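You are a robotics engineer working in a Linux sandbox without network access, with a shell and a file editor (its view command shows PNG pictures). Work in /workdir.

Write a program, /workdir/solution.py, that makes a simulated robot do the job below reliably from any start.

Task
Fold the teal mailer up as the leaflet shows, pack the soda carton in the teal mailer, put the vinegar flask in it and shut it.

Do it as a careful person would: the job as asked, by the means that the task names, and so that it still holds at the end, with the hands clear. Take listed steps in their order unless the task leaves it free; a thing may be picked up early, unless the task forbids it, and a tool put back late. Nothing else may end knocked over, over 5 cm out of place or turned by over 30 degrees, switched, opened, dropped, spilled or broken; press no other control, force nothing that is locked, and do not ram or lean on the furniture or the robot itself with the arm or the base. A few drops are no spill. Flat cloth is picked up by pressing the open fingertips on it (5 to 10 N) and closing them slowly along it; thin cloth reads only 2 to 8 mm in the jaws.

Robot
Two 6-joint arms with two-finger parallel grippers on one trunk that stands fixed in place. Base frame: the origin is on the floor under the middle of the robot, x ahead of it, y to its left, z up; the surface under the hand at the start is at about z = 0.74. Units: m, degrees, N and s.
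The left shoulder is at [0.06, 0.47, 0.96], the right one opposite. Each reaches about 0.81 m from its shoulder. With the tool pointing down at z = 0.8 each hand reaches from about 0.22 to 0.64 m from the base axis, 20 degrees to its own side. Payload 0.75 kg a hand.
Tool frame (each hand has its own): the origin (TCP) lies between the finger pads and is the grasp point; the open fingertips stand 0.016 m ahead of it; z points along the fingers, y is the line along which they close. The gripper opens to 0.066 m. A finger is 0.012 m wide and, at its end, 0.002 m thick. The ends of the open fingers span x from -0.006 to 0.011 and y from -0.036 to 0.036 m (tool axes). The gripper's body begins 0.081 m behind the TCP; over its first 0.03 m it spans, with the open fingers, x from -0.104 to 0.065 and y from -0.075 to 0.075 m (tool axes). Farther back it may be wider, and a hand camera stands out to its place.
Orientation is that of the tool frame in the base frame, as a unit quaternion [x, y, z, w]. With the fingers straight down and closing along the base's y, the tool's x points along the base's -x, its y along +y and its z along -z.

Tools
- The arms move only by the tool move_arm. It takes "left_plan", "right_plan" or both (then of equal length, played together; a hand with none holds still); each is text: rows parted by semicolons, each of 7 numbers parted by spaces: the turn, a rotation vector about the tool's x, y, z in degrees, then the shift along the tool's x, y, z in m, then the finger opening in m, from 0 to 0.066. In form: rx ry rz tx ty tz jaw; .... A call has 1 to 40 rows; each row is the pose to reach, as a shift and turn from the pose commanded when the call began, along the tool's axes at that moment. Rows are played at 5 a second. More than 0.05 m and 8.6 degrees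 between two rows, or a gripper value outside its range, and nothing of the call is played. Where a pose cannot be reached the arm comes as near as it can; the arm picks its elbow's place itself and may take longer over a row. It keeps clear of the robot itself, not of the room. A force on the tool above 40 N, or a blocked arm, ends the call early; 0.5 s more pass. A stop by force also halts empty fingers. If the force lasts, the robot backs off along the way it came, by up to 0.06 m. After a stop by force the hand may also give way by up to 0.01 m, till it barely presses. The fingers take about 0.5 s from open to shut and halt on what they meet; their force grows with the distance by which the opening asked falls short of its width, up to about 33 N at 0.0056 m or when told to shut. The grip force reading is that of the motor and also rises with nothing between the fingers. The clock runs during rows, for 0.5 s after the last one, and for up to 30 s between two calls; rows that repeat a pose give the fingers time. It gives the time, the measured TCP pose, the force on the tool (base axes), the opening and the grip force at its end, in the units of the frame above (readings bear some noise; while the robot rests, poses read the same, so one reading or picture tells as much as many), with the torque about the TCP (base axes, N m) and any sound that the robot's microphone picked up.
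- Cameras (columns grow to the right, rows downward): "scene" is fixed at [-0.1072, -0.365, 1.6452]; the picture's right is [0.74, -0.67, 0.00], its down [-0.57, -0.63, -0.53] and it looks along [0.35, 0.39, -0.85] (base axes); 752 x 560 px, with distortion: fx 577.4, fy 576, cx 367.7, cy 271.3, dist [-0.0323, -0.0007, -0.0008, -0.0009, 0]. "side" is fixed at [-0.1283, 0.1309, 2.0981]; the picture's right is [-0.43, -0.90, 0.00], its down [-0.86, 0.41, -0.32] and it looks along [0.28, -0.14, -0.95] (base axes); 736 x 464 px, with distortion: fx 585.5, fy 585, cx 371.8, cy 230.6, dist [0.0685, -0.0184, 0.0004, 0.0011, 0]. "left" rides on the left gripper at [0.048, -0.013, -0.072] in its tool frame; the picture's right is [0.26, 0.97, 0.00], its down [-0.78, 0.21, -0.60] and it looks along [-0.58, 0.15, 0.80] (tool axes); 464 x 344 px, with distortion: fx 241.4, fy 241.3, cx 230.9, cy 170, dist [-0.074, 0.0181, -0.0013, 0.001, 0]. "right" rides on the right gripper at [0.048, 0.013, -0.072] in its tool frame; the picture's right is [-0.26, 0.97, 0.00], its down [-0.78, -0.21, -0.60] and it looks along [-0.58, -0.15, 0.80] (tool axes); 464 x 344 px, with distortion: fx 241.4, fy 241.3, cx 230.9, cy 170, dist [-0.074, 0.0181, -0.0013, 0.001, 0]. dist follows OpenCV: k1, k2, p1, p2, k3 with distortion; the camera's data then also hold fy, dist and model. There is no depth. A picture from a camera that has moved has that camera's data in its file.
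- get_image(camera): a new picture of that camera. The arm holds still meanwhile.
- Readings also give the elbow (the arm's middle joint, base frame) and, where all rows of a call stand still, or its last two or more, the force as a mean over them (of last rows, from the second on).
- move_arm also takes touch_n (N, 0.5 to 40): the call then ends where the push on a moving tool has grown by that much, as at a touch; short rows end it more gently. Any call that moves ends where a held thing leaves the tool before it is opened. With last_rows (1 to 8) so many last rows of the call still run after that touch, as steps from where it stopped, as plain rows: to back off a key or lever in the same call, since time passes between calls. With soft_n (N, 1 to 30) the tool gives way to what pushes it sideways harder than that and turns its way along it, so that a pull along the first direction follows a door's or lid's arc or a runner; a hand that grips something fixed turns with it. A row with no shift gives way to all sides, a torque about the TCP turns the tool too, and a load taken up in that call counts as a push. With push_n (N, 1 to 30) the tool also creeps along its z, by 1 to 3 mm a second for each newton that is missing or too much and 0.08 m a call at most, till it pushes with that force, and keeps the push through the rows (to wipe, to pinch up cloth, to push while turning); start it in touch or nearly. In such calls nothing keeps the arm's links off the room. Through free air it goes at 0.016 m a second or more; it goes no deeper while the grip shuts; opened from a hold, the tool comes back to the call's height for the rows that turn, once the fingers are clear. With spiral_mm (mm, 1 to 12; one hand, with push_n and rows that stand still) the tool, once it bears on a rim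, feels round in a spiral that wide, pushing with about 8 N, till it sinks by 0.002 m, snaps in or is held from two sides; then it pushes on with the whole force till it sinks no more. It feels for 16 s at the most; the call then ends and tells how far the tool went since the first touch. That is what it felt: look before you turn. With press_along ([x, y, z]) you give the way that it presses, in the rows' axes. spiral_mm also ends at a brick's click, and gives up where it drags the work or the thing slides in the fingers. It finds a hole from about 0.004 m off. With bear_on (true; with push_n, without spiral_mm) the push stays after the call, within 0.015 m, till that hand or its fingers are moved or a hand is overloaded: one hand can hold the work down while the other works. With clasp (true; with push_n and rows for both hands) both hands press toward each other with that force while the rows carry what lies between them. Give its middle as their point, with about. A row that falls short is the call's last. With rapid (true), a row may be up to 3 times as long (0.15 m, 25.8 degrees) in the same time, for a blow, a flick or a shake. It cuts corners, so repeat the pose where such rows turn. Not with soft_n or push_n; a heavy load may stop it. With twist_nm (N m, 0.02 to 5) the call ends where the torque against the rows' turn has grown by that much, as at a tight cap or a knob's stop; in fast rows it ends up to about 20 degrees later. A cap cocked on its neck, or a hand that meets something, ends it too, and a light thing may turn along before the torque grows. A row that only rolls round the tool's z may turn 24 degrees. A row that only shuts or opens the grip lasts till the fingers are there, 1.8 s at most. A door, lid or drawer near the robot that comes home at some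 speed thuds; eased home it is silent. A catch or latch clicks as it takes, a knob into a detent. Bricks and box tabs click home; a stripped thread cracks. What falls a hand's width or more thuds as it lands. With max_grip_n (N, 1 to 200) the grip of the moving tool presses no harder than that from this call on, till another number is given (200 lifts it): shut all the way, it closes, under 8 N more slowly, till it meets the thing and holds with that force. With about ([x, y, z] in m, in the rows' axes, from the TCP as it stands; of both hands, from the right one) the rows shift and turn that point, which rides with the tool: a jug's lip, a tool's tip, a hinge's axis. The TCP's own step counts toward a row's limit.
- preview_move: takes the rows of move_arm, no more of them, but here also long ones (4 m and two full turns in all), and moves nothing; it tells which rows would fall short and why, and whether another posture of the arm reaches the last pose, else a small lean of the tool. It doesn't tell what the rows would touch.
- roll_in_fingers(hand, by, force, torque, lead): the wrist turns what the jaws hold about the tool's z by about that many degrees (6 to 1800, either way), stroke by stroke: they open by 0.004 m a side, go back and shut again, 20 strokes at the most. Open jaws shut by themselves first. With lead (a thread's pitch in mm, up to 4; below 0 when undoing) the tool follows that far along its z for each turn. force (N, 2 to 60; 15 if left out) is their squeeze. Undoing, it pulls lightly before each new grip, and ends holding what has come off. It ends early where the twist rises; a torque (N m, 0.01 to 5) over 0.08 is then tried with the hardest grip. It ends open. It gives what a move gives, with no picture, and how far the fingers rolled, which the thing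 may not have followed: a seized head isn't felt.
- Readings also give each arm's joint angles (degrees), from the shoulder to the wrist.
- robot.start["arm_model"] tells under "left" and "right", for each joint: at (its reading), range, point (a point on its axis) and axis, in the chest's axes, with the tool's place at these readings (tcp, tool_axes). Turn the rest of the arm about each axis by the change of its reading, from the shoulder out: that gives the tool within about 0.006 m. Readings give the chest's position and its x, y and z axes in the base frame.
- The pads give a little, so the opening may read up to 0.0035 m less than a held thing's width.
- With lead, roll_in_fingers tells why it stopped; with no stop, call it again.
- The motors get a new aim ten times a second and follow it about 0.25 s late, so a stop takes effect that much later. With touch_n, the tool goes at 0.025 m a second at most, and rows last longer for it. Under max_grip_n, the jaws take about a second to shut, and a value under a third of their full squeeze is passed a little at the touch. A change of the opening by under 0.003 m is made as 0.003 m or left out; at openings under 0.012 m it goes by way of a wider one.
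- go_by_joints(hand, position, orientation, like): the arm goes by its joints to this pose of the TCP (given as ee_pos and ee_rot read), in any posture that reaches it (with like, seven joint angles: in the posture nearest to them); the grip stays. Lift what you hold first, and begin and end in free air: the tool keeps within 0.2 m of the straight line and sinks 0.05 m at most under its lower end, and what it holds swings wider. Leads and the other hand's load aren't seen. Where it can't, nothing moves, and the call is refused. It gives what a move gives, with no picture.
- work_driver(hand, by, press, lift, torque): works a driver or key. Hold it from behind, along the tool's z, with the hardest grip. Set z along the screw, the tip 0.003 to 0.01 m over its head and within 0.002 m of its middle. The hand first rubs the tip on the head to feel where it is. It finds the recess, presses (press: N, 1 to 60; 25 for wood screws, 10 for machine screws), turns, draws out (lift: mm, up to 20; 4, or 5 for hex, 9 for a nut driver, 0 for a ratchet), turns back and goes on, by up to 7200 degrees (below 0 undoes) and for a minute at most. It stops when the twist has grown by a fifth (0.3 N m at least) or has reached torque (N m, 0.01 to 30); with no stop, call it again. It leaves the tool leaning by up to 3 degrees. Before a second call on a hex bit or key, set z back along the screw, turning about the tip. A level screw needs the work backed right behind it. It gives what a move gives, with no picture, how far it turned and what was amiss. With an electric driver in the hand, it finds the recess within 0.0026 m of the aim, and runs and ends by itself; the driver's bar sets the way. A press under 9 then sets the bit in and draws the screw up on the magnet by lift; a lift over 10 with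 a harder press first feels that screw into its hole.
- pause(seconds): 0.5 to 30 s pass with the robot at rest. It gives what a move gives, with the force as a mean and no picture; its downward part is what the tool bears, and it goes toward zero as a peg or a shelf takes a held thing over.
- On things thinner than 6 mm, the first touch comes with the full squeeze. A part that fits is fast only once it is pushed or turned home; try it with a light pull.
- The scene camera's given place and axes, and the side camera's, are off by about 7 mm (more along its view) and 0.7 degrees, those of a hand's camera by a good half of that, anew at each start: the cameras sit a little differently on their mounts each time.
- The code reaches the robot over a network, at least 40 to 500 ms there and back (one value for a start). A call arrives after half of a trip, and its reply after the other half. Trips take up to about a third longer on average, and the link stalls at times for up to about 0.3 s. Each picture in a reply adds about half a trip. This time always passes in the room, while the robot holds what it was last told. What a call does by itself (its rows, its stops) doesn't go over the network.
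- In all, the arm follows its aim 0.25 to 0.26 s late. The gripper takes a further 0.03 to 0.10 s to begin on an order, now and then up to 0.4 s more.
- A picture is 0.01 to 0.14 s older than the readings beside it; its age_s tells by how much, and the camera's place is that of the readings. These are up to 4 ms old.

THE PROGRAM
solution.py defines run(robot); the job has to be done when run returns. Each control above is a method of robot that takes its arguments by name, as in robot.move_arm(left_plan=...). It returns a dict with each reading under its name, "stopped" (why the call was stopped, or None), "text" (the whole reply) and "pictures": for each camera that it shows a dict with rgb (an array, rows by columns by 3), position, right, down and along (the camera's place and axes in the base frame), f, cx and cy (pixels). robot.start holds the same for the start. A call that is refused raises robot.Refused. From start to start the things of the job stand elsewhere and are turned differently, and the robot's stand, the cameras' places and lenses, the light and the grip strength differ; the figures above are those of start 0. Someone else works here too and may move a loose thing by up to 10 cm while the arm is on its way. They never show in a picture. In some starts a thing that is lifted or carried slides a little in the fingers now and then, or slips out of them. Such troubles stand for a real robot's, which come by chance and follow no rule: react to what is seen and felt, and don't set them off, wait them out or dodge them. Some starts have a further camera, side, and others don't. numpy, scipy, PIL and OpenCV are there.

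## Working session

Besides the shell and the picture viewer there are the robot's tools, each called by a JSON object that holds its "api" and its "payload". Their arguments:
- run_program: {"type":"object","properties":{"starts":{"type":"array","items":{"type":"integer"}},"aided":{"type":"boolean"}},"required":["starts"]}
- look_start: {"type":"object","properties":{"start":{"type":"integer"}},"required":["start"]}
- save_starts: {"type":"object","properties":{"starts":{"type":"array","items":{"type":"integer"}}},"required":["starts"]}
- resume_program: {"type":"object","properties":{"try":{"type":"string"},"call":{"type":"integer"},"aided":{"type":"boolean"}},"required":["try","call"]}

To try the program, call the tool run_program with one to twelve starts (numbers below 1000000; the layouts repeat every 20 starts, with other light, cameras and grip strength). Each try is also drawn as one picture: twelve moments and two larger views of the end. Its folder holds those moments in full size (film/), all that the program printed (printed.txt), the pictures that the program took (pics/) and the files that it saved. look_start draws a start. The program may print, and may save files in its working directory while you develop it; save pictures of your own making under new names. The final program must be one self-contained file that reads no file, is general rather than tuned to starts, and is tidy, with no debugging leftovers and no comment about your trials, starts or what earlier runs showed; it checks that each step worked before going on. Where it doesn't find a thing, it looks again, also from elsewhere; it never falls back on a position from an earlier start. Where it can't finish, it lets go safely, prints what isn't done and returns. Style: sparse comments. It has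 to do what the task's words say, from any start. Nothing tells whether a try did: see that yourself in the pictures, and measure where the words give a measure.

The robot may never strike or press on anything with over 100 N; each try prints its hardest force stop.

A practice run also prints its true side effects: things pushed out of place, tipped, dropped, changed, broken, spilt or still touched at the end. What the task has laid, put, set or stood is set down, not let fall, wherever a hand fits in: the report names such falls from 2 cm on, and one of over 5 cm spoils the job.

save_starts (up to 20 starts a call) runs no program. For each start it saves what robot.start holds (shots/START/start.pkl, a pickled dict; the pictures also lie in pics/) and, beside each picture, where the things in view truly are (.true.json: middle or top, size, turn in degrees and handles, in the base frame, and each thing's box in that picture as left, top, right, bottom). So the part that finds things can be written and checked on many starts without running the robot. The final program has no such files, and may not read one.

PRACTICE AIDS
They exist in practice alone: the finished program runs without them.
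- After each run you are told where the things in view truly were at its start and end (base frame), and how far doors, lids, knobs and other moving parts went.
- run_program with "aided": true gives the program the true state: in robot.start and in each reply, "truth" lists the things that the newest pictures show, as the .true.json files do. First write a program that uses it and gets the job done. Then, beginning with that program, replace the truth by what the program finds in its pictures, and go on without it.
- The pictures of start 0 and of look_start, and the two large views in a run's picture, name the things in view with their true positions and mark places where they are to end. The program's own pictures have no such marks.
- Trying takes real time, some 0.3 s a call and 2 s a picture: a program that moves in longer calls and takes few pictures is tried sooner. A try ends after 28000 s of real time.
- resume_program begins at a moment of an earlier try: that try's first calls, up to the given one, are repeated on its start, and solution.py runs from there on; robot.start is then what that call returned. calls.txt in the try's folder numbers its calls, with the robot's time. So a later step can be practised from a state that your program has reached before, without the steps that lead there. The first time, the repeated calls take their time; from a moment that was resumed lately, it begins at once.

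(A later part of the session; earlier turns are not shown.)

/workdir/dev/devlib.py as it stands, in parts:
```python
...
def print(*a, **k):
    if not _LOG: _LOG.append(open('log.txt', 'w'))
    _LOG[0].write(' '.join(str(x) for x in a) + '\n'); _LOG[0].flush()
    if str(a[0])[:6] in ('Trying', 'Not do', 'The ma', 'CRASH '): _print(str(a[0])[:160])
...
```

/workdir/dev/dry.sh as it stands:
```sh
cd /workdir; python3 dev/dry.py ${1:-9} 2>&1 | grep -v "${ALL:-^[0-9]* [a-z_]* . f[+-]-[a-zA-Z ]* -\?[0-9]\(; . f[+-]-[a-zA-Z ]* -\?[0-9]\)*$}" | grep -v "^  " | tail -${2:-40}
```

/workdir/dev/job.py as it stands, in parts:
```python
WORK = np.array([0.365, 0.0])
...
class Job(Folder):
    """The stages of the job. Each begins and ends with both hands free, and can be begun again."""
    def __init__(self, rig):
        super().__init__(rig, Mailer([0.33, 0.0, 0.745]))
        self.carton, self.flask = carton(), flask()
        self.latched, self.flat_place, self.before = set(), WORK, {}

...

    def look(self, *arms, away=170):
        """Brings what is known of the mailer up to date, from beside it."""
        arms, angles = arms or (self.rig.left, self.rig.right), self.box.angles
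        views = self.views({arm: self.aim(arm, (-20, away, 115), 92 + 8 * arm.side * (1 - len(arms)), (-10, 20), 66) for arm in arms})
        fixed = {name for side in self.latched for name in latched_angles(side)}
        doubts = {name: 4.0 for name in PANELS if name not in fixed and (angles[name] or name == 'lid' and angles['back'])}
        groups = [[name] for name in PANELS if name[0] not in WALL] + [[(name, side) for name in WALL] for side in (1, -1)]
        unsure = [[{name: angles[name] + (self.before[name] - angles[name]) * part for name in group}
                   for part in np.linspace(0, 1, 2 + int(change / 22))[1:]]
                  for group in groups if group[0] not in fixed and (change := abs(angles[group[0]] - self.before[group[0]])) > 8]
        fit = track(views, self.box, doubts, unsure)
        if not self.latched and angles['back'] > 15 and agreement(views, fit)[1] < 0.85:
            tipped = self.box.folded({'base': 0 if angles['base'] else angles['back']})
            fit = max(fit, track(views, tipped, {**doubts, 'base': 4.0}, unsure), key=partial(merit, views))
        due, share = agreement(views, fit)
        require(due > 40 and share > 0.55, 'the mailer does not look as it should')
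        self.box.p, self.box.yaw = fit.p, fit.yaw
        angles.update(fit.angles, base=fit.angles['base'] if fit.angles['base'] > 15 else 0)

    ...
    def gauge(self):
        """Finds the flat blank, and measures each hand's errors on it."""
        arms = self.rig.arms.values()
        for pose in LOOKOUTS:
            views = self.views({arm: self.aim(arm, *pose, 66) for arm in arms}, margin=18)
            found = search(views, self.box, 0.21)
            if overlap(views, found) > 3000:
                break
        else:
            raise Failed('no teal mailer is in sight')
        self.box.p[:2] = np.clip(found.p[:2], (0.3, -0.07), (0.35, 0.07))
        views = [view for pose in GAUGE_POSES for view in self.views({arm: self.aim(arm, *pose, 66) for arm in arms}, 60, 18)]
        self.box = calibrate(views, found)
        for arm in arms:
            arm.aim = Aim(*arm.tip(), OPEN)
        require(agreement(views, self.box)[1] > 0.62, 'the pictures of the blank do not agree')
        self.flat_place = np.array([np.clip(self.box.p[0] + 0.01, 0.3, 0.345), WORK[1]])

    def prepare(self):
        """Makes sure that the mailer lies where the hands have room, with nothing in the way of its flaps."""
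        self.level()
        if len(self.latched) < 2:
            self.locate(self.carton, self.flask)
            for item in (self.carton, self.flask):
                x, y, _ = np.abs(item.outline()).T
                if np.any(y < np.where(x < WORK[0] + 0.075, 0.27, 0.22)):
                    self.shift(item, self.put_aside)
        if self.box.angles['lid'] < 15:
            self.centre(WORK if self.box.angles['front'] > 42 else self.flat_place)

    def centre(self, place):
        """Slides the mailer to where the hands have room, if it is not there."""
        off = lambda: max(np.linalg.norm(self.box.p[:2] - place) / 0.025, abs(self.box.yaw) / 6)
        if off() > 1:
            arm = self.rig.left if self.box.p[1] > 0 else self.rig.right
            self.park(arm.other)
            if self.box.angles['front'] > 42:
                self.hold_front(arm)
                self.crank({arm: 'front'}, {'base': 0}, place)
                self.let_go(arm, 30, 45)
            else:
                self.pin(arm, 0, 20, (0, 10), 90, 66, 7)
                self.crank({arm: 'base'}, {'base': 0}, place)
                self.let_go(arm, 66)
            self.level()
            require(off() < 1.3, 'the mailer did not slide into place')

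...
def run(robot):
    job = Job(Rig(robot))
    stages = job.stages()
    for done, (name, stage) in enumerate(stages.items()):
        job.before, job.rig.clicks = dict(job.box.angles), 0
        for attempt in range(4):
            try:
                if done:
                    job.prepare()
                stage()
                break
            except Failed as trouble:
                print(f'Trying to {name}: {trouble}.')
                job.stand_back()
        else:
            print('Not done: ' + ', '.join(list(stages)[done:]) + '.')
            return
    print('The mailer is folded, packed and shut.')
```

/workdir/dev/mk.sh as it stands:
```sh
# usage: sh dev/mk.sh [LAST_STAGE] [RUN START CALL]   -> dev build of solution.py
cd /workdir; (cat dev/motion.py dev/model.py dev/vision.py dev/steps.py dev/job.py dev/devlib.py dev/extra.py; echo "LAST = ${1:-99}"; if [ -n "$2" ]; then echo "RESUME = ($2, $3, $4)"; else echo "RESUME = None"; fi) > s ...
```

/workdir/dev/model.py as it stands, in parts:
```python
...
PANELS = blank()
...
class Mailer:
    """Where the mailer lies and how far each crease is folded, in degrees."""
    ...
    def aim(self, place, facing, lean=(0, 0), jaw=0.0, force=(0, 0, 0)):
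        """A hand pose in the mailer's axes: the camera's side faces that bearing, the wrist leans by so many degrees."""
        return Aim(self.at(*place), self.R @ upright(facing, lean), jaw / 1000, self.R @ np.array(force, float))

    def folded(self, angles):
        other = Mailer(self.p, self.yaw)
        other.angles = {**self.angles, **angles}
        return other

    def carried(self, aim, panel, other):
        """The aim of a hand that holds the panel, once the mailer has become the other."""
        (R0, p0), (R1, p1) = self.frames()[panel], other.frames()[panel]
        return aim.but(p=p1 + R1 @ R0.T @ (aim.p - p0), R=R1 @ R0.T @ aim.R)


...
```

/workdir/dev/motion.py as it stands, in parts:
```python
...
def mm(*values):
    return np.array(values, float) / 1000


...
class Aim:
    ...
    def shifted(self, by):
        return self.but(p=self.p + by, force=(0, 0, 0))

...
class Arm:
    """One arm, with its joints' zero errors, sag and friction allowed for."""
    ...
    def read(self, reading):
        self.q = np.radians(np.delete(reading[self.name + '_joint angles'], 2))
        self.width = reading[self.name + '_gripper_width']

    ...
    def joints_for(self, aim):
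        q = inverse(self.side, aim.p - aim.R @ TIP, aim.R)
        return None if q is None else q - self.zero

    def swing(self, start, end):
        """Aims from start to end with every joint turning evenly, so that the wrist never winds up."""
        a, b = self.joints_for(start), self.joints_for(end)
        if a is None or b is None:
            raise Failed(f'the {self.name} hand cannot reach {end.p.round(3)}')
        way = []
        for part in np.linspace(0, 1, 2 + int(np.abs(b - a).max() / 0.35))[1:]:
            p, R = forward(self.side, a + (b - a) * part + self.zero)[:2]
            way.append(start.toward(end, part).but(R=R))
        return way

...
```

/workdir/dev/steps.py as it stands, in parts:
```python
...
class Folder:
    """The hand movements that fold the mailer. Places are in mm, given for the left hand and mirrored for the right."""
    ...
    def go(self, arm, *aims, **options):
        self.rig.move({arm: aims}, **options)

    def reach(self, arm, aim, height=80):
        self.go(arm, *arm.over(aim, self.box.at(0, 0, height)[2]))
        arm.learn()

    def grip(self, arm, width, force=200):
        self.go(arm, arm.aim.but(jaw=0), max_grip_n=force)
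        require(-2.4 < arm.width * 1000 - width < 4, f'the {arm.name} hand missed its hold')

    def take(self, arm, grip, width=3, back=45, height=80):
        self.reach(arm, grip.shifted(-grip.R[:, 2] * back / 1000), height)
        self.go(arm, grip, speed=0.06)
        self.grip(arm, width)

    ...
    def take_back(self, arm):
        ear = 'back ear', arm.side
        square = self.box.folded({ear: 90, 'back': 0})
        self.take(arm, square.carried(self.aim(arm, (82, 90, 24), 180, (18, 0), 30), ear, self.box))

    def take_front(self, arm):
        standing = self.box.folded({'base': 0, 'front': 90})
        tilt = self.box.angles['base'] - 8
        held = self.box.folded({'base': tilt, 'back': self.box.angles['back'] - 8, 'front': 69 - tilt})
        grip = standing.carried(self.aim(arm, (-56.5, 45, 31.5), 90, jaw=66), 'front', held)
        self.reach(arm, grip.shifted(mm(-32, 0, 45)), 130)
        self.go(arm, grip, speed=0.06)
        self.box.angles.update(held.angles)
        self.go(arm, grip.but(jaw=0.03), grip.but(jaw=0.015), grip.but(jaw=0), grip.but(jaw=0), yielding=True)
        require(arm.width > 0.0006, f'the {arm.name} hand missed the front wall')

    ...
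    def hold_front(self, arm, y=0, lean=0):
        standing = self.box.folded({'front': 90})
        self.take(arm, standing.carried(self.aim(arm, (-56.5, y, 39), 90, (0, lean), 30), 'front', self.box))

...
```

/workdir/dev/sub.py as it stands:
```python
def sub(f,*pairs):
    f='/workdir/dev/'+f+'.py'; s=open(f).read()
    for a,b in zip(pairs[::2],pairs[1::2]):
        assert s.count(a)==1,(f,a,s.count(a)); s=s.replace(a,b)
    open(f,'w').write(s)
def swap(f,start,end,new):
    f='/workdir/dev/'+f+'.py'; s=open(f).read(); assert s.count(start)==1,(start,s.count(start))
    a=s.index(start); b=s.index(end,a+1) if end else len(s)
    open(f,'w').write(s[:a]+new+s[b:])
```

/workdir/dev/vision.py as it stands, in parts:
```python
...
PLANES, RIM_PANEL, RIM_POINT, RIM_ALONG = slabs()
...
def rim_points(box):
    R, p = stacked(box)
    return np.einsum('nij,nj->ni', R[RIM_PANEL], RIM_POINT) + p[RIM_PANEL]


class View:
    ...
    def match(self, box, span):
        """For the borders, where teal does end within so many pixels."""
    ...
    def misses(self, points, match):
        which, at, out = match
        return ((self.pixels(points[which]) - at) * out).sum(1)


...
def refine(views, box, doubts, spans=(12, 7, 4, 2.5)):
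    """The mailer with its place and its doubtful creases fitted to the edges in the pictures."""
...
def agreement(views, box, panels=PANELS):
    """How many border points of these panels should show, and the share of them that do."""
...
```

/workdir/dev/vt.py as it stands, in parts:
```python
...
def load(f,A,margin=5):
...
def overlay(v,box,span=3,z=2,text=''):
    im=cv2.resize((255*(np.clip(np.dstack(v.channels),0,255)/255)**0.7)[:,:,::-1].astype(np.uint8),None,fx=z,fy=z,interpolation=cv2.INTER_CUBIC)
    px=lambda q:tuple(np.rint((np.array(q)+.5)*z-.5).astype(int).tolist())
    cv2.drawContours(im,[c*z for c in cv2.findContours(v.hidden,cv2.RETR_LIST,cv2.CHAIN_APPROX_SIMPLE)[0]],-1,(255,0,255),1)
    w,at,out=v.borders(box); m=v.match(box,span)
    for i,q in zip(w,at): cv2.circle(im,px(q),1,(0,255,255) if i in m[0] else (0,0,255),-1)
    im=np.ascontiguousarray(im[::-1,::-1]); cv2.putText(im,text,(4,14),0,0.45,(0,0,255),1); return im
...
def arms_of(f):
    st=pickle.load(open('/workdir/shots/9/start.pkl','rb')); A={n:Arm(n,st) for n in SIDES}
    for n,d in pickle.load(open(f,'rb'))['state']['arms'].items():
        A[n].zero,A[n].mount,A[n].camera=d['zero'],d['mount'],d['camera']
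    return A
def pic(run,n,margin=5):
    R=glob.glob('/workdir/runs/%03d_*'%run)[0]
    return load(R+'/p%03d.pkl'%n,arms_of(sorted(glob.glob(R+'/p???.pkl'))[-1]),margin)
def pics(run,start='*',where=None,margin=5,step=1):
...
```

View /tmp/a.png

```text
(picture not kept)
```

```bash
cd /workdir; python3 - <<'E'
import json,glob
for t in json.load(open(glob.glob('shots/9/pics/*scene.true.json')[0] if glob.glob('shots/9/pics/*scene.true.json') else glob.glob('shots/9/*scene*.true.json')[0])):
    if isinstance(t,dict) and ('lid' in t['name'] or 'tuck' in t['name'] or 'back wall' in t['name']): print(t)
E
cat > /tmp/w2.py <<'E'
exec(open('/workdir/dev/vt.py').read())
R='/workdir/runs/058_start30'; A=arms_of(R+'/p388.pkl')
V=[load(R+'/p%03d.pkl'%n,A) for n in (387,388)]
views=[v for v,b in V]; print({k:round(v,1) for k,v in V[1][1].angles.items() if isinstance(k,str)})
b=Mailer([0,0,0]); vars(b).update(views[1].d['state']['box'])
f=refine(views,b.folded({('wing',-1):96}),{('wing',-1):15.,('wing',1):4.,'lid':4.})
print({k:round(v,1) for k,v in f.angles.items() if isinstance(k,str)})
names=list(PANELS); pts=rim_points(f)
for v in views:
    m=v.match(f,6); e=v.misses(pts,m)
    for k in set(RIM_PANEL[m[0]]):
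        s=RIM_PANEL[m[0]]==k; print(v.arm.name,names[k],s.sum(),np.round(e[s],1)[:30])
ims=[overlay(v,f,z=5) for v in views]
cv2.imwrite('/tmp/a.png',np.hstack([ims[0][:1000,550:1250],ims[1][:1000,800:1500]]))
E
python3 /tmp/w2.py
```

```text
{'base': 0.0, 'front': 90.1, 'back': 90.1, 'lid': -5.5, 'tuck': 1.0}
{'base': 0, 'front': 90, 'back': 89, 'lid': np.float64(-3.6), 'tuck': 0.0}
left front 59 [-0.5 -0.5 -0.3 -0.8 -0.5 -0.5 -0.5 -0.5 -0.5 -0.5 -0.5 -0.3  0.3  0.3  0.   0.   0.3  0.3  0.3  0.3  0.3  0.5  0.5  0.5  0.5  0.5  0.3  0.3  0.3  0.5]
left back 2 [1.2 1.3]
left lid 19 [ 3.5  3.5  3.2  3.3  3.3  3.3  3.3  3.2  3.2  3.2  3.   3.   3.   3.2  3.   3.2 -1.   0.3  0.3]
left tuck 9 [-0.2  0.   0.   0.2  0.   0.   0.2  0.5  0.2]
left ('outer', 1) 42 [0.5 0.5 0.5 0.8 0.5 0.5 0.5 0.5 0.5 0.5 0.5 0.8 0.8 1.3 1.2 0.5 0.8 0.8 0.5 0.5 0.3 0.3 0.5 0.5 0.5 0.5 0.8 0.3 0.5 0.5]
left ('wing', -1) 33 [-0.2  0.  -0.5 -0.5 -0.5 -0.5 -0.5 -0.2 -0.8 -0.5 -0.5 -0.8 -0.8  0.   0.2  0.2  0.2 -0.2 -0.2 -0.2  0.2  0.2  0.5  0.2  0.3  0.5  0.5  0.5  0.3  0.5]
left ('top', -1) 25 [ 0.   0.   0.   0.   0.  -0.2 -0.2  0.   0.  -0.2 -0.2 -0.2 -0.2  0.   0.   0.  -0.2  0.   0.   0.2  0.2  0.   0.   0.   0.2]
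right front 1 [-0.3]
right back 1 [1.5]
right lid 31 [ 0.5  0.8  6.  -1.   2.2  2.2  2.5  2.3  2.3  2.5  2.7  2.7  2.5  2.8  2.8  3.   2.8  2.5  2.8  2.8  3.   2.7  2.7  2.8  2.7  3.   3.   3.   2.7  3. ]
right tuck 14 [0.3 0.8 0.8 0.5 0.8 0.5 0.3 0.5 0.8 1.  1.  0.8 0.5 0.2]
right ('wing', 1) 33 [ 0.5  0.5  0.5  0.5  0.5  0.2  0.   0.8  0.2  0.   0.2  0.2  0.   0.  -0.3  0.   0.5  0.3  0.3  0.5 -0.3 -0.8 -0.3 -0.3 -0.7 -0.3 -0.3 -0.3  0.   0. ]
right ('top', 1) 24 [ 1.3  0.3  0.  -0.3  0.   0.3  0.   0.   0.   0.   0.   0.3  0.   0.   0.   0.   0.   0.   0.   0.   0.   0.3  0.   0. ]
right ('outer', -1) 41 [ 0.8  0.   0.2  0.   0.2  0.  -0.2  0.  -0.2  0.  -0.2  0.   0.   0.   0.5  0.3  0.3  0.3  0.3  0.3  0.3  0.5  0.3  0.5  0.3  0.5  0.5  0.5  0.3  0. ]
```

View /tmp/a.png

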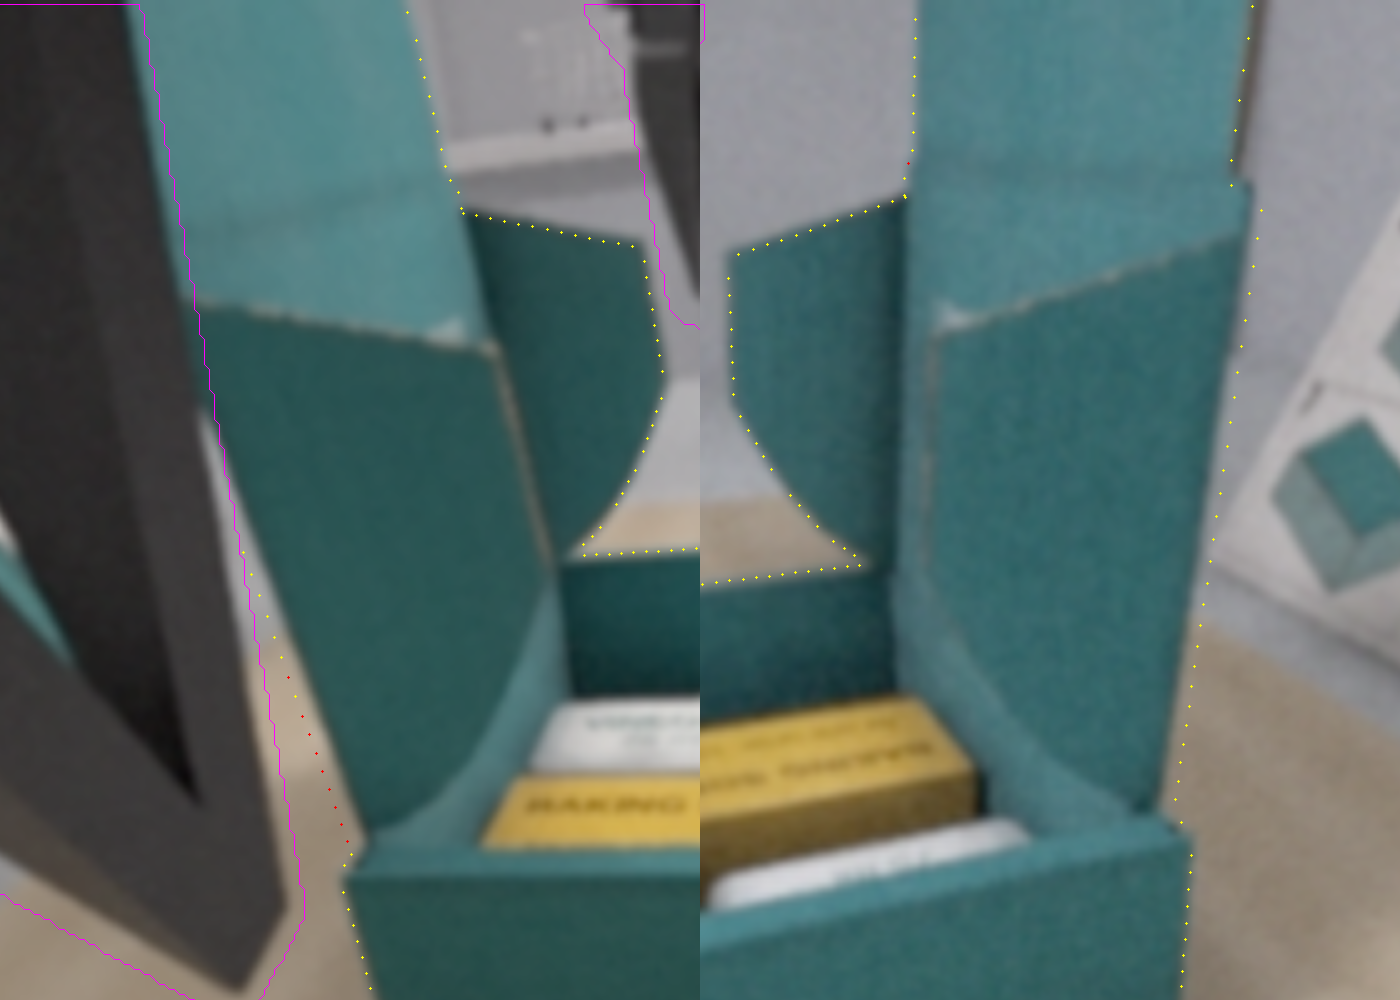

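```bash
cd /workdir; cat > dev/lt.py <<'E'
"""Replays stored looks: python3 dev/lt.py RUNGLOB STAGES(a-b) [old=new ...]"""
import sys,glob,pickle
exec(open('/workdir/dev/vt.py').read())
src=''.join(open(f'/workdir/dev/{f}.py').read() for f in ('motion','model','vision','steps','job'))
for a in sys.argv[3:]:
    o,n=a.split('=>'); assert o in src,o; src=src.replace(o,n)
exec(compile(src,'all','exec'))
lo,hi=map(int,sys.argv[2].split('-'))
def nm(n): return n.upper()[:5] if isinstance(n, str) else 'LR'[n[1] < 0] + ''.join(w[0] for w in n[0].split())
shares={}; bad=0; total=0
for R in sorted(glob.glob('/workdir/runs/'+sys.argv[1])):
    F=sorted(glob.glob(R+'/p???.pkl'))
    if not F: continue
    A=arms_of(F[-1]); groups=[]; last=-9
    for f in F:
        d=pickle.load(open(f,'rb')); n=int(f[-7:-4])
        if d['where']!='look' or not lo<=d['state']['stage']<=hi: continue
        if n==last+1: groups[-1].append(f)
        else: groups.append([f])
        last=n
    for g in groups:
        V=[load(f,A) for f in g]; views=[v for v,_ in V]; T=V[-1][1]; st=views[-1].d['state']
        j=Job.__new__(Job); j.box=Mailer([0,0,0]); vars(j.box).update(st['box']); vars(j).update(st['job'])
        j.rig=type('R',(),A); j.views=lambda *a,**k:views
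        try: j.look(*([views[0].arm] if len(g)==1 else [])); why=''
        except Failed as e: why=str(e)
        due,share=agreement(views,j.box); shares.setdefault(st['stage'],[]).append(share); total+=1
        off=[f'{nm(n)} {j.box.angles[n]:.0f}({T.angles[n]:.0f})' for n in PANELS if n!='base' and n[0] not in ('top','inner') and abs(j.box.angles[n]-T.angles[n])>9] if st['truth'] else []
        if off or why: bad+=1; print(g[-1][14:-4],'st',st['stage'],'%d %.2f'%(due,share),*off,why)
print(bad,'of',total,{k:'%.2f/%.2f'%(np.mean(v),min(v)) for k,v in sorted(shares.items())})
E
(time python3 dev/lt.py '05[78]_*' 10-12 '(115, 84), (225.5, 84)=>(115, 82), (225.5, 82)' > /tmp/v1.txt) 2>&1 | grep real &
python3 dev/lt.py '05[78]_*' 10-12 '(115, 84), (225.5, 84)=>(115, 82), (225.5, 82)' '.max() < CARD=>.max() < 1e-6' > /tmp/v2.txt; wait; cat /tmp/v1.txt; echo; cat /tmp/v2.txt
```

```text
real	3m2.620s
057_start17/p419 st 12 328 0.98 LID 115(91) TUCK 70(88) 
057_start29/p409 st 12 257 0.66 FRONT 111(91) 
058_start21/p415 st 12 301 0.99 LID 113(91) 
058_start22/p388 st 11 365 0.90 Rw 36(94) 
058_start22/p394 st 11 201 0.97 Rw 29(94) 
058_start22/p410 st 11 366 0.89 Rw 36(99) 
058_start22/p416 st 11 209 0.97 Rw 29(99) 
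058_start22/p432 st 11 360 0.91 Rw 36(102) 
058_start22/p438 st 11 202 0.97 Rw 29(102) 
058_start22/p474 st 12 318 0.97 LID 113(91) 
058_start23/p389 st 10 370 0.87 Lw 56(93) 
058_start24/p406 st 12 296 1.00 LID 114(92) 
058_start25/p405 st 11 371 0.92 Rw 36(94) 
058_start25/p411 st 11 211 0.97 Rw 28(94) 
058_start25/p427 st 11 386 0.92 Rw 35(100) 
058_start25/p433 st 11 211 0.99 Rw 28(100) 
058_start25/p469 st 12 332 0.99 LID 114(91) 
058_start27/p403 st 12 312 0.89 LID 115(92) 
058_start30/p395 st 11 324 0.93 Rw 36(94) 
058_start30/p401 st 11 194 0.96 Rw 30(94) 
058_start30/p417 st 11 335 0.90 Rw 37(99) 
058_start30/p423 st 11 195 0.97 Rw 30(99) 
058_start30/p439 st 11 326 0.92 Rw 36(101) 
058_start30/p445 st 11 194 0.96 Rw 29(101) 
24 of 158 {10: '0.98/0.87', 11: '0.97/0.89', 12: '0.96/0.66'}

057_start29/p409 st 12 257 0.66 FRONT 111(91) 
058_start21/p415 st 12 300 0.99 LID 113(91) 
058_start22/p388 st 11 366 0.90 Rw 36(94) 
058_start22/p394 st 11 201 0.96 Rw 29(94) 
058_start22/p410 st 11 367 0.89 Rw 36(99) 
058_start22/p416 st 11 210 0.97 Rw 29(99) 
058_start22/p432 st 11 361 0.90 Rw 36(102) 
058_start22/p438 st 11 202 0.97 Rw 29(102) 
058_start22/p474 st 12 318 0.97 LID 114(91) 
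058_start23/p389 st 10 369 0.87 Lw 56(93) 
058_start24/p406 st 12 295 1.00 LID 114(92) 
058_start25/p405 st 11 373 0.92 Rw 35(94) 
058_start25/p411 st 11 211 0.97 Rw 28(94) 
058_start25/p427 st 11 373 0.91 Rw 35(100) 
058_start25/p433 st 11 211 0.99 Rw 28(100) 
058_start27/p403 st 12 310 0.88 LID 114(92) 
058_start30/p395 st 11 325 0.93 Rw 36(94) 
058_start30/p401 st 11 194 0.96 Rw 30(94) 
058_start30/p417 st 11 335 0.91 Rw 37(99) 
058_start30/p423 st 11 195 0.97 Rw 30(99) 
058_start30/p439 st 11 326 0.92 Rw 36(101) 
058_start30/p445 st 11 194 0.96 Rw 29(101) 
22 of 158 {10: '0.98/0.87', 11: '0.97/0.89', 12: '0.96/0.66'}
```

```bash
cd /workdir; for d in runs/05[4678]_*; do echo "$d $(grep -m1 CAL $d/log.txt | cut -d']' -f1 | cut -d'[' -f2) | $(awk '/LOOK/{l=$4} /^== [123] /{printf "%s  ", l} /^== 4/{exit}' $d/log.txt | cut -c1-70)"; done; grep -E "LOOK|^==" runs/058_start35/log.txt | cut -c1-90 | head -20
```

```text
runs/054_start1 345.4  33.6 749.3 | 352,6,1.2  352,5,1.1  352,5,1.1  
runs/054_start10 294.1  31.3 749.3 | 306,5,0.8  306,5,0.8  306,4,0.8  
runs/054_start2 339.8 -20.1 749.5 | 339,-20,-0.1  341,-19,-0.2  342,-21,-0.1  
runs/054_start3 340.6  79.6 749.6 | 352,15,0.8  352,14,0.7  352,14,0.7  
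runs/054_start4 354.4  28.7 748.6 | 352,4,1.3  352,4,1.2  353,2,1.2  
runs/054_start7 296.  -64.3 749.3 | 312,-7,-0.1  312,-7,-0.2  311,-6,-0.2  
runs/056_start11 343.2  28.  749.1 | 351,3,0.5  351,3,0.4  350,3,0.4  
runs/056_start13 339.6  24.6 749.4 | 349,5,0.4  349,6,0.4  352,2,0.4  
runs/056_start15 342.7  85.1 748.  | 355,5,2.2  355,6,2.2  356,4,2.3  
runs/056_start5 347.4  34.3 749.7 | 351,3,1.4  353,6,1.4  355,2,1.4  
runs/056_start6 346.8  25.7 748.9 | 351,1,0.8  352,2,0.8  353,1,0.8  
runs/056_start8 339.7 -14.6 748.7 | 340,-15,0.7  340,-13,0.6  340,-14,0.7  
runs/057_start12 347.   32.4 748.8 | 352,4,1.0  353,4,0.9  353,2,1.0  
runs/057_start14 339.5  -6.9 747.7 | 339,-7,0.8  339,-8,0.7  339,-7,0.8  
runs/057_start16 339.6 -28.5 749.  | 349,-3,-0.8  349,-2,-0.8  349,-3,-0.9  
runs/057_start17 345.6  33.5 748.8 | 352,8,1.1  354,11,1.0  354,11,0.9  
runs/057_start19 343.8  73.9 750.  | 350,11,1.1  351,12,1.1  351,12,1.1  
runs/057_start20 297.7  28.8 749.  | 311,1,0.4  312,2,0.4  312,1,0.4  
runs/057_start29 343.1 -20.9 750.2 | 343,-21,-0.4  343,-20,-0.4  344,-21,-0.3  
runs/057_start8 339.6 -14.8 748.8 | 340,-15,0.7  340,-14,0.6  340,-15,0.5  
runs/058_start21 345.2  32.7 750.  | 354,2,1.3  355,2,1.2  356,0,1.3  
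runs/058_start22 339.4 -22.3 749.4 | 339,-23,-0.1  339,-23,-0.2  338,-23,-0.1  
runs/058_start23 340.9  80.1 749.5 | 353,10,1.5  354,10,1.4  354,10,1.5  
runs/058_start24 354.8  30.3 748.1 | 352,6,1.0  353,7,1.0  354,5,0.9  
runs/058_start25 347.5  34.6 748.8 | 351,5,1.4  351,5,1.3  352,3,1.3  
runs/058_start27 296.5 -64.9 749.8 | 310,-7,-0.2  310,-8,-0.2  311,-10,-0.3  
runs/058_start30 293.9  30.7 748.6 | 307,3,1.0  307,4,0.9  308,3,0.9  
runs/058_start33 340.3  25.2 749.2 | 350,6,0.4  352,9,0.2  350,11,0.2  
runs/058_start35 342.2  85.4 748.  | 361,5,2.0  362,6,2.0  365,2,2.1  365,1,2.1  365,1,2.1  365,1,2.2  
runs/058_start38 342.   52.1 750.3 | 353,8,1.5  354,10,1.3  355,9,1.3  355,9,1.3  355,9,1.3  355,9,1.3  
== 0 find the mailer after call 0 t 0.0
34 LOOK lr 342,86,0.5 err 0.1,5.7,0.5 ag 687 0.90 0s
60 LOOK lr 361,5,2.0 err 1.3,5.3,0.4 ag 705 0.89 0s
== 1 fold the left back ear after call 60 t 121.8
64 LOOK l 362,5,2.1 err 1.3,5.2,0.5 ag 273 0.88 0s
70 LOOK l 362,5,2.0 err 1.7,4.9,0.5 ag 269 0.95 Lbe 31(31) 0s
75 LOOK l 362,5,2.0 err 1.5,4.9,0.5 ag 289 0.93 Lbe 88(89) 1s
80 LOOK lr 362,6,2.0 err 1.2,5.2,0.4 ag 691 0.91 0s
== 2 fold the right back ear after call 83 t 184.8
87 LOOK r 365,2,2.1 err 1.5,5.9,0.4 ag 293 0.90 0s
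93 LOOK r 365,2,2.1 err 1.6,5.7,0.4 ag 284 0.95 Lbe 86(89) Rbe 33(33) 0s
98 LOOK r 365,2,2.1 err 1.4,5.9,0.4 ag 301 0.96 Lbe 86(89) Rbe 87(87) 1s
103 LOOK lr 365,2,2.1 err 1.4,5.4,0.3 ag 713 0.93 0s
== 3 raise the back and front walls after call 106 t 252.8
113 LOOK lr 365,1,2.1 err 1.4,5.1,0.4 ag 694 0.94 0s
== 3 raise the back and front walls after call 116 t 271.7
123 LOOK lr 365,1,2.1 err 1.3,5.4,0.4 ag 702 0.93 0s
== 3 raise the back and front walls after call 126 t 290.5
133 LOOK lr 365,1,2.2 err 1.4,5.1,0.4 ag 702 0.94 0s
== 3 raise the back and front walls after call 136 t 309.7
```

```bash
cd /workdir; python3 - <<'E'
exec(open('dev/sub.py').read())
sub('model',"(115, 84), (225.5, 84)","(115, 82), (225.5, 82)")
sub('motion',"""    def swing(self, start, end):""","""    def reaches(self, aim):
        q = self.joints_for(aim)
        return q is not None and q[2] > math.radians(28)

    def swing(self, start, end):""")
sub('steps',"""        self.take(arm, square.carried(self.aim(arm, (82, 90, 24), 180, (18, 0), 30), ear, self.box))
""","""        grips = [square.carried(self.aim(arm, (82, 90, 24), 180, (lean, 0), 30), ear, self.box) for lean in range(18, 7, -1)]
        self.take(arm, next((grip for grip in grips if arm.reaches(grip.shifted(-0.05 * grip.R[:, 2]))), grips[-1]))
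""")
sub('job',"0.3, 0.345), WORK[1]])","0.3, 0.335), WORK[1]])",
"self.latched, self.flat_place, self.before = set(), WORK, {}","self.latched, self.flat_place, self.believed = set(), WORK, []",
"""        unsure = [[{name: angles[name] + (self.before[name] - angles[name]) * part for name in group}
                   for part in np.linspace(0, 1, 2 + int(change / 22))[1:]]
                  for group in groups if group[0] not in fixed and (change := abs(angles[group[0]] - self.before[group[0]])) > 8]
""","""        self.believed.append(dict(angles))
        unsure = [states for group in groups if group[0] not in fixed and (states := self.states(group))]
""",
"""    def look(self, *arms, away=170):""","""    def states(self, creases):
        \"\"\"The states that these creases may be in: any between those believed since the stage began.\"\"\"
        low, high = (end(self.believed, key=lambda angles: angles[creases[0]]) for end in (min, max))
        span = high[creases[0]] - low[creases[0]]
        return [{name: low[name] + (high[name] - low[name]) * part for name in creases}
                for part in np.linspace(0, 1, 2 + int(span / 22)) if span > 8]

    def look(self, *arms, away=170):""",
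"job.before, job.rig.clicks = dict(job.box.angles), 0","job.believed, job.rig.clicks = [dict(job.box.angles)], 0")
sub('lt',"        j.rig=type(","""        if 'before' in st['job']:
            if seen[0]!=(R,st['stage']): seen[:]=[(R,st['stage']),[st['job']['before']]]
            j.believed=seen[1]
        j.rig=type(""","shares={};","seen=[None]; shares={};")
E
python3 - <<'E'
src=''.join(open(f'/workdir/dev/{f}.py').read() for f in ('motion','model','vision','steps','job'))
exec(src); import pickle
st=pickle.load(open('/workdir/shots/9/start.pkl','rb')); a=Arm('right',st)
for x,y,yaw in ((.335,0,0),(.343,.005,1),(.35,.01,2),(.355,.01,2),(.36,0,0),(.35,.02,3),(.335,.025,0),(.353,.018,6),(.365,.01,6)):
    f=Folder(None,Mailer([x,y,.749],yaw)); f.take=lambda arm,g:print(x,y,yaw,'lean %.0f'%np.degrees(np.arccos(-g.R[2,2])),'q3 at top',None if (q:=a.joints_for(g.shifted(-0.045*g.R[:,2]+Z*0.013))) is None else round(np.degrees(q[2])))
    f.box.angles['back ear',-1]=90; f.take_back(a)
E
sh dev/mk.sh; sh dev/dry.sh 9 30 | cut -c1-150
```

```text
0.335 0 0 lean 18 q3 at top 41
0.343 0.005 1 lean 18 q3 at top 29
0.35 0.01 2 lean 14 q3 at top 31
0.355 0.01 2 lean 13 q3 at top 30
0.36 0 0 lean 16 q3 at top 29
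0.35 0.02 3 lean 11 q3 at top 31
0.335 0.025 0 lean 16 q3 at top 31
0.353 0.018 6 lean 9 q3 at top 29
0.365 0.01 6 lean 8 q3 at top 29
48 take_back left JOINTS q5min 76 q3min 34 margins [134.   9.  21. 161.  28. 133.]
91 pin r rail-back earR 9
95 front_wall l rail-right rail 19; l f+-front 2; l f--front 2
143 steady l rail-wingL 4; l f+-outerL 2; l f+-topL -1; l f+-innerL -1; l f--outerL 2; l f--topL -1; l f--innerL -1
201 steady r rail-wingR 5; r f+-outerR 2; r f+-topR -1; r f+-innerR -1; r f--outerR 2; r f--topR -1; r f--innerR -1
220 set_down l cam-lid 10
239 set_down r cam-lid 10
278 crank left JOINTS q5min 16 q3min 63 margins [114.  35.  50.  37.  56. 104.]
The mailer is folded, packed and shut.
dry ok 972 s 292 calls
```

```bash
cd /workdir; cp dev/steps.py /tmp/steps.bak; sed -i 's/range(18, 7, -1)/range(9, 7, -1)/' dev/steps.py; sh dev/mk.sh; for l in 9 0; do sh dev/dry.sh $l 30 | grep -E "take_back|crank|take_front|let_go|dry" | cut -c1-150; done; cp /tmp/steps.bak dev/steps.py; sh dev/mk.sh; echo; sh dev/dry.sh 0 30 | grep -E "take_back|crank|take_front|let_go|dry" | cut -c1-150
(python3 dev/lt.py '057_*' 0-12 > /tmp/v1.txt 2>&1 &) ; (python3 dev/lt.py '058_*' 0-12 > /tmp/v2.txt 2>&1 &); sleep 400; cat /tmp/v1.txt /tmp/v2.txt
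```

```text
52 crank l cam-board 1; r cam-board 1; l cam-front -1; l cam-front earL 0; l cam-outerL -1; r cam-front -1; r cam-front earR 0; r cam-outerR -1; r f+-
278 crank left JOINTS q5min 16 q3min 63 margins [114.  35.  50.  37.  56. 104.]
dry ok 971 s 292 calls
59 crank l cam-board 1; r cam-board 1; l cam-front -1; l cam-front earL 0; l cam-outerL -1; l f+-back earL -2; l f--back earL -2; r cam-front -1; r ca
287 crank left JOINTS q5min 16 q3min 63 margins [114.  35.  50.  37.  56. 104.]
dry ok 1000 s 301 calls

287 crank left JOINTS q5min 16 q3min 63 margins [114.  35.  50.  37.  56. 104.]
dry ok 1000 s 301 calls
```

```bash
cd /workdir; python3 - <<'E'
src=''.join(open(f'/workdir/dev/{f}.py').read() for f in ('motion','model','vision','steps','job'))
exec(src); import pickle
st=pickle.load(open('/workdir/shots/9/start.pkl','rb')); a=Arm('right',st)
q3=lambda g: None if (q:=a.joints_for(g)) is None else tuple(np.degrees(q[1:3]).round().astype(int).tolist())
for x,y,yaw in ((.335,0,0),(.343,.005,1),(.354,.011,1),(.36,0,0),(.35,.02,3),(.335,.025,0),(.353,.018,6),(.358,.023,7.5)):
    f=Folder(None,Mailer([x,y,.749],yaw))
    print(x,y,yaw,[(q3(g:=f.aim(a,(82,90,24),180,(l,0),30)),q3(g.shifted(mm(-8,0,56)))) for l in (18,15)], 'old',q3((g:=f.aim(a,(82,90,24),180,(18,0),30)).shifted(mm(14,0,56))))
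E
cat /tmp/v1.txt /tmp/v2.txt
```

```text
0.335 0 0 [((58, 50), (52, 51)), ((55, 54), (49, 55))] old (57, 41)
0.343 0.005 1 [((62, 43), (55, 44)), ((59, 48), (53, 48))] old (63, 30)
0.354 0.011 1 [((67, 32), (60, 34)), ((63, 40), (57, 40))] old None
0.36 0 0 [((64, 37), (58, 39)), ((61, 44), (55, 44))] old (69, 17)
0.35 0.02 3 [((73, 19), (66, 23)), ((67, 32), (61, 33))] old None
0.335 0.025 0 [((63, 39), (57, 40)), ((60, 45), (54, 45))] old (66, 23)
0.353 0.018 6 [(None, None), ((74, 16), (67, 20))] old None
0.358 0.023 7.5 [(None, None), (None, None)] old None
057_start16/p157 st 4 205 0.93 Rfe 0(-12) 
057_start16/p179 st 5 229 0.98 Rfe 0(-12) 
057_start16/p191 st 5 487 0.91 Rfe 0(-12) 
057_start16/p198 st 5 224 0.97 Rfe 0(-12) 
057_start16/p220 st 5 400 0.84 Rfe 0(-12) 
057_start16/p232 st 6 209 0.94 Rfe 0(-12) 
057_start17/p419 st 12 327 0.99 LID 115(91) TUCK 70(88) 
057_start29/p148 st 4 197 0.91 Rfe 0(-10) 
057_start29/p155 st 4 207 0.90 Rfe 0(-10) 
057_start29/p170 st 5 219 0.98 Rfe 0(-10) 
057_start29/p182 st 5 479 0.90 Rfe 0(-10) 
057_start29/p189 st 5 232 0.93 Rfe 0(-10) 
057_start29/p210 st 5 400 0.81 Rfe 0(-10) 
057_start29/p222 st 6 207 0.93 Rfe 0(-10) 
057_start29/p409 st 12 257 0.66 FRONT 111(91) 
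057_start8/p156 st 4 224 0.91 Rfe 0(-10) 
16 of 373 {0: '0.85/0.82', 1: '0.89/0.80', 2: '0.89/0.80', 3: '0.93/0.76', 4: '0.93/0.84', 5: '0.92/0.81', 6: '0.92/0.82', 7: '0.97/0.91', 8: '0.94/0.68', 9: '0.95/0.83', 10: '0.98/0.95', 11: '0.99/0.97', 12: '0.95/0.66'}
058_start21/p170 st 4 207 0.89 Rfe 0(-10) 
058_start21/p177 st 4 213 0.89 Rfe 0(-10) 
058_start21/p192 st 5 218 0.98 Rfe 0(-10) 
058_start21/p204 st 5 503 0.88 Rfe 0(-10) 
058_start21/p211 st 5 226 0.96 Rfe 0(-10) 
058_start21/p226 st 5 386 0.85 Rfe 0(-10) 
058_start21/p238 st 6 210 0.80 Rfe 0(-10) 
058_start21/p415 st 12 304 0.99 LID 114(91) 
058_start22/p170 st 5 216 0.97 Rfe 0(-13) 
058_start22/p182 st 5 512 0.93 Rfe 0(-13) 
058_start22/p189 st 5 221 0.96 Rfe 0(-13) 
058_start22/p204 st 5 422 0.86 Rfe 0(-13) 
058_start22/p216 st 6 200 0.88 Rfe 0(-13) 
058_start22/p474 st 12 318 0.97 LID 113(91) 
058_start24/p406 st 12 301 0.99 LID 114(92) 
058_start25/p170 st 4 214 0.88 Rfe 0(-11) 
058_start25/p177 st 4 224 0.88 Rfe 0(-11) 
058_start25/p192 st 5 227 0.98 Rfe 0(-11) 
058_start25/p204 st 5 518 0.90 Rfe 0(-11) 
058_start25/p211 st 5 229 0.95 Rfe 0(-11) 
058_start25/p232 st 5 406 0.82 Rfe 0(-11) 
058_start25/p244 st 6 199 0.78 Rfe 0(-11) 
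058_start27/p403 st 12 312 0.89 LID 115(92) 
058_start30/p170 st 4 204 0.90 Rfe 0(-10) 
058_start30/p177 st 4 211 0.90 Rfe 0(-10) 
058_start30/p192 st 5 234 0.91 Rfe 0(-10) 
058_start30/p204 st 5 495 0.92 Rfe 0(-10) 
058_start30/p211 st 5 223 0.95 Rfe 0(-10) 
058_start30/p226 st 5 429 0.83 Rfe 0(-10) 
058_start30/p238 st 6 216 0.81 Rfe 0(-10) 
30 of 418 {0: '0.87/0.83', 1: '0.90/0.80', 2: '0.91/0.78', 3: '0.93/0.60', 4: '0.93/0.88', 5: '0.91/0.79', 6: '0.92/0.75', 7: '0.97/0.89', 8: '0.94/0.72', 9: '0.95/0.77', 10: '0.98/0.91', 11: '0.97/0.93', 12: '0.97/0.89'}
```

```bash
cd /workdir; python3 - <<'E'
exec(open('dev/sub.py').read())
swap('motion',"    def reaches(self, aim):","    def swing(","")
swap('steps',"        grips = [square","    def take_front(","""        grip = square.carried(self.aim(arm, (82, 90, 24), 180, (16.5, 0), 30), ear, self.box)
        self.reach(arm, grip.shifted(grip.R @ mm(18, 0, -42)))
        self.go(arm, grip, speed=0.06)
        self.grip(arm, 3)

""")
sub('job',"""            self.centre(WORK if self.box.angles['front'] > 42 else self.flat_place)

    def centre(self, place):""","""            self.centre()

    def centre(self):""",
"""        off = lambda: max(np.linalg.norm(self.box.p[:2] - place) / 0.025, abs(self.box.yaw) / 6)
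""","""        walled = self.box.angles['front'] > 42
        place, slack, skew = (WORK, 0.025, 6) if walled else (self.flat_place, 0.02, 4)
        off = lambda: max(np.linalg.norm(self.box.p[:2] - place) / slack, abs(self.box.yaw) / skew)
""","""            if self.box.angles['front'] > 42:
                self.hold_front(arm)""","""            if walled:
                self.hold_front(arm)""")
E
sh dev/mk.sh; for l in 9 0 3; do sh dev/dry.sh $l 30 | grep -E "take_back|crank|take_front|let_go|dry|Try" | cut -c1-150; done
cat > dev/final.sh <<'E'
cd /workdir; cat dev/motion.py dev/model.py dev/vision.py dev/steps.py dev/job.py > solution.py; python3 -m py_compile solution.py; wc solution.py
E
sh dev/final.sh; python3 -m pyflakes solution.py 2>&1 | head; awk 'length>135' solution.py | wc -l
```

```text
285 crank left JOINTS q5min 16 q3min 63 margins [114.  35.  50.  37.  56. 104.]
dry ok 988 s 299 calls
287 crank left JOINTS q5min 16 q3min 63 margins [114.  35.  50.  37.  56. 104.]
dry ok 1000 s 301 calls
299 crank left JOINTS q5min 16 q3min 63 margins [114.  35.  50.  37.  56. 104.]
dry ok 1028 s 313 calls
 1345  7763 64134 solution.py
python3.13: No module named pyflakes
1
```

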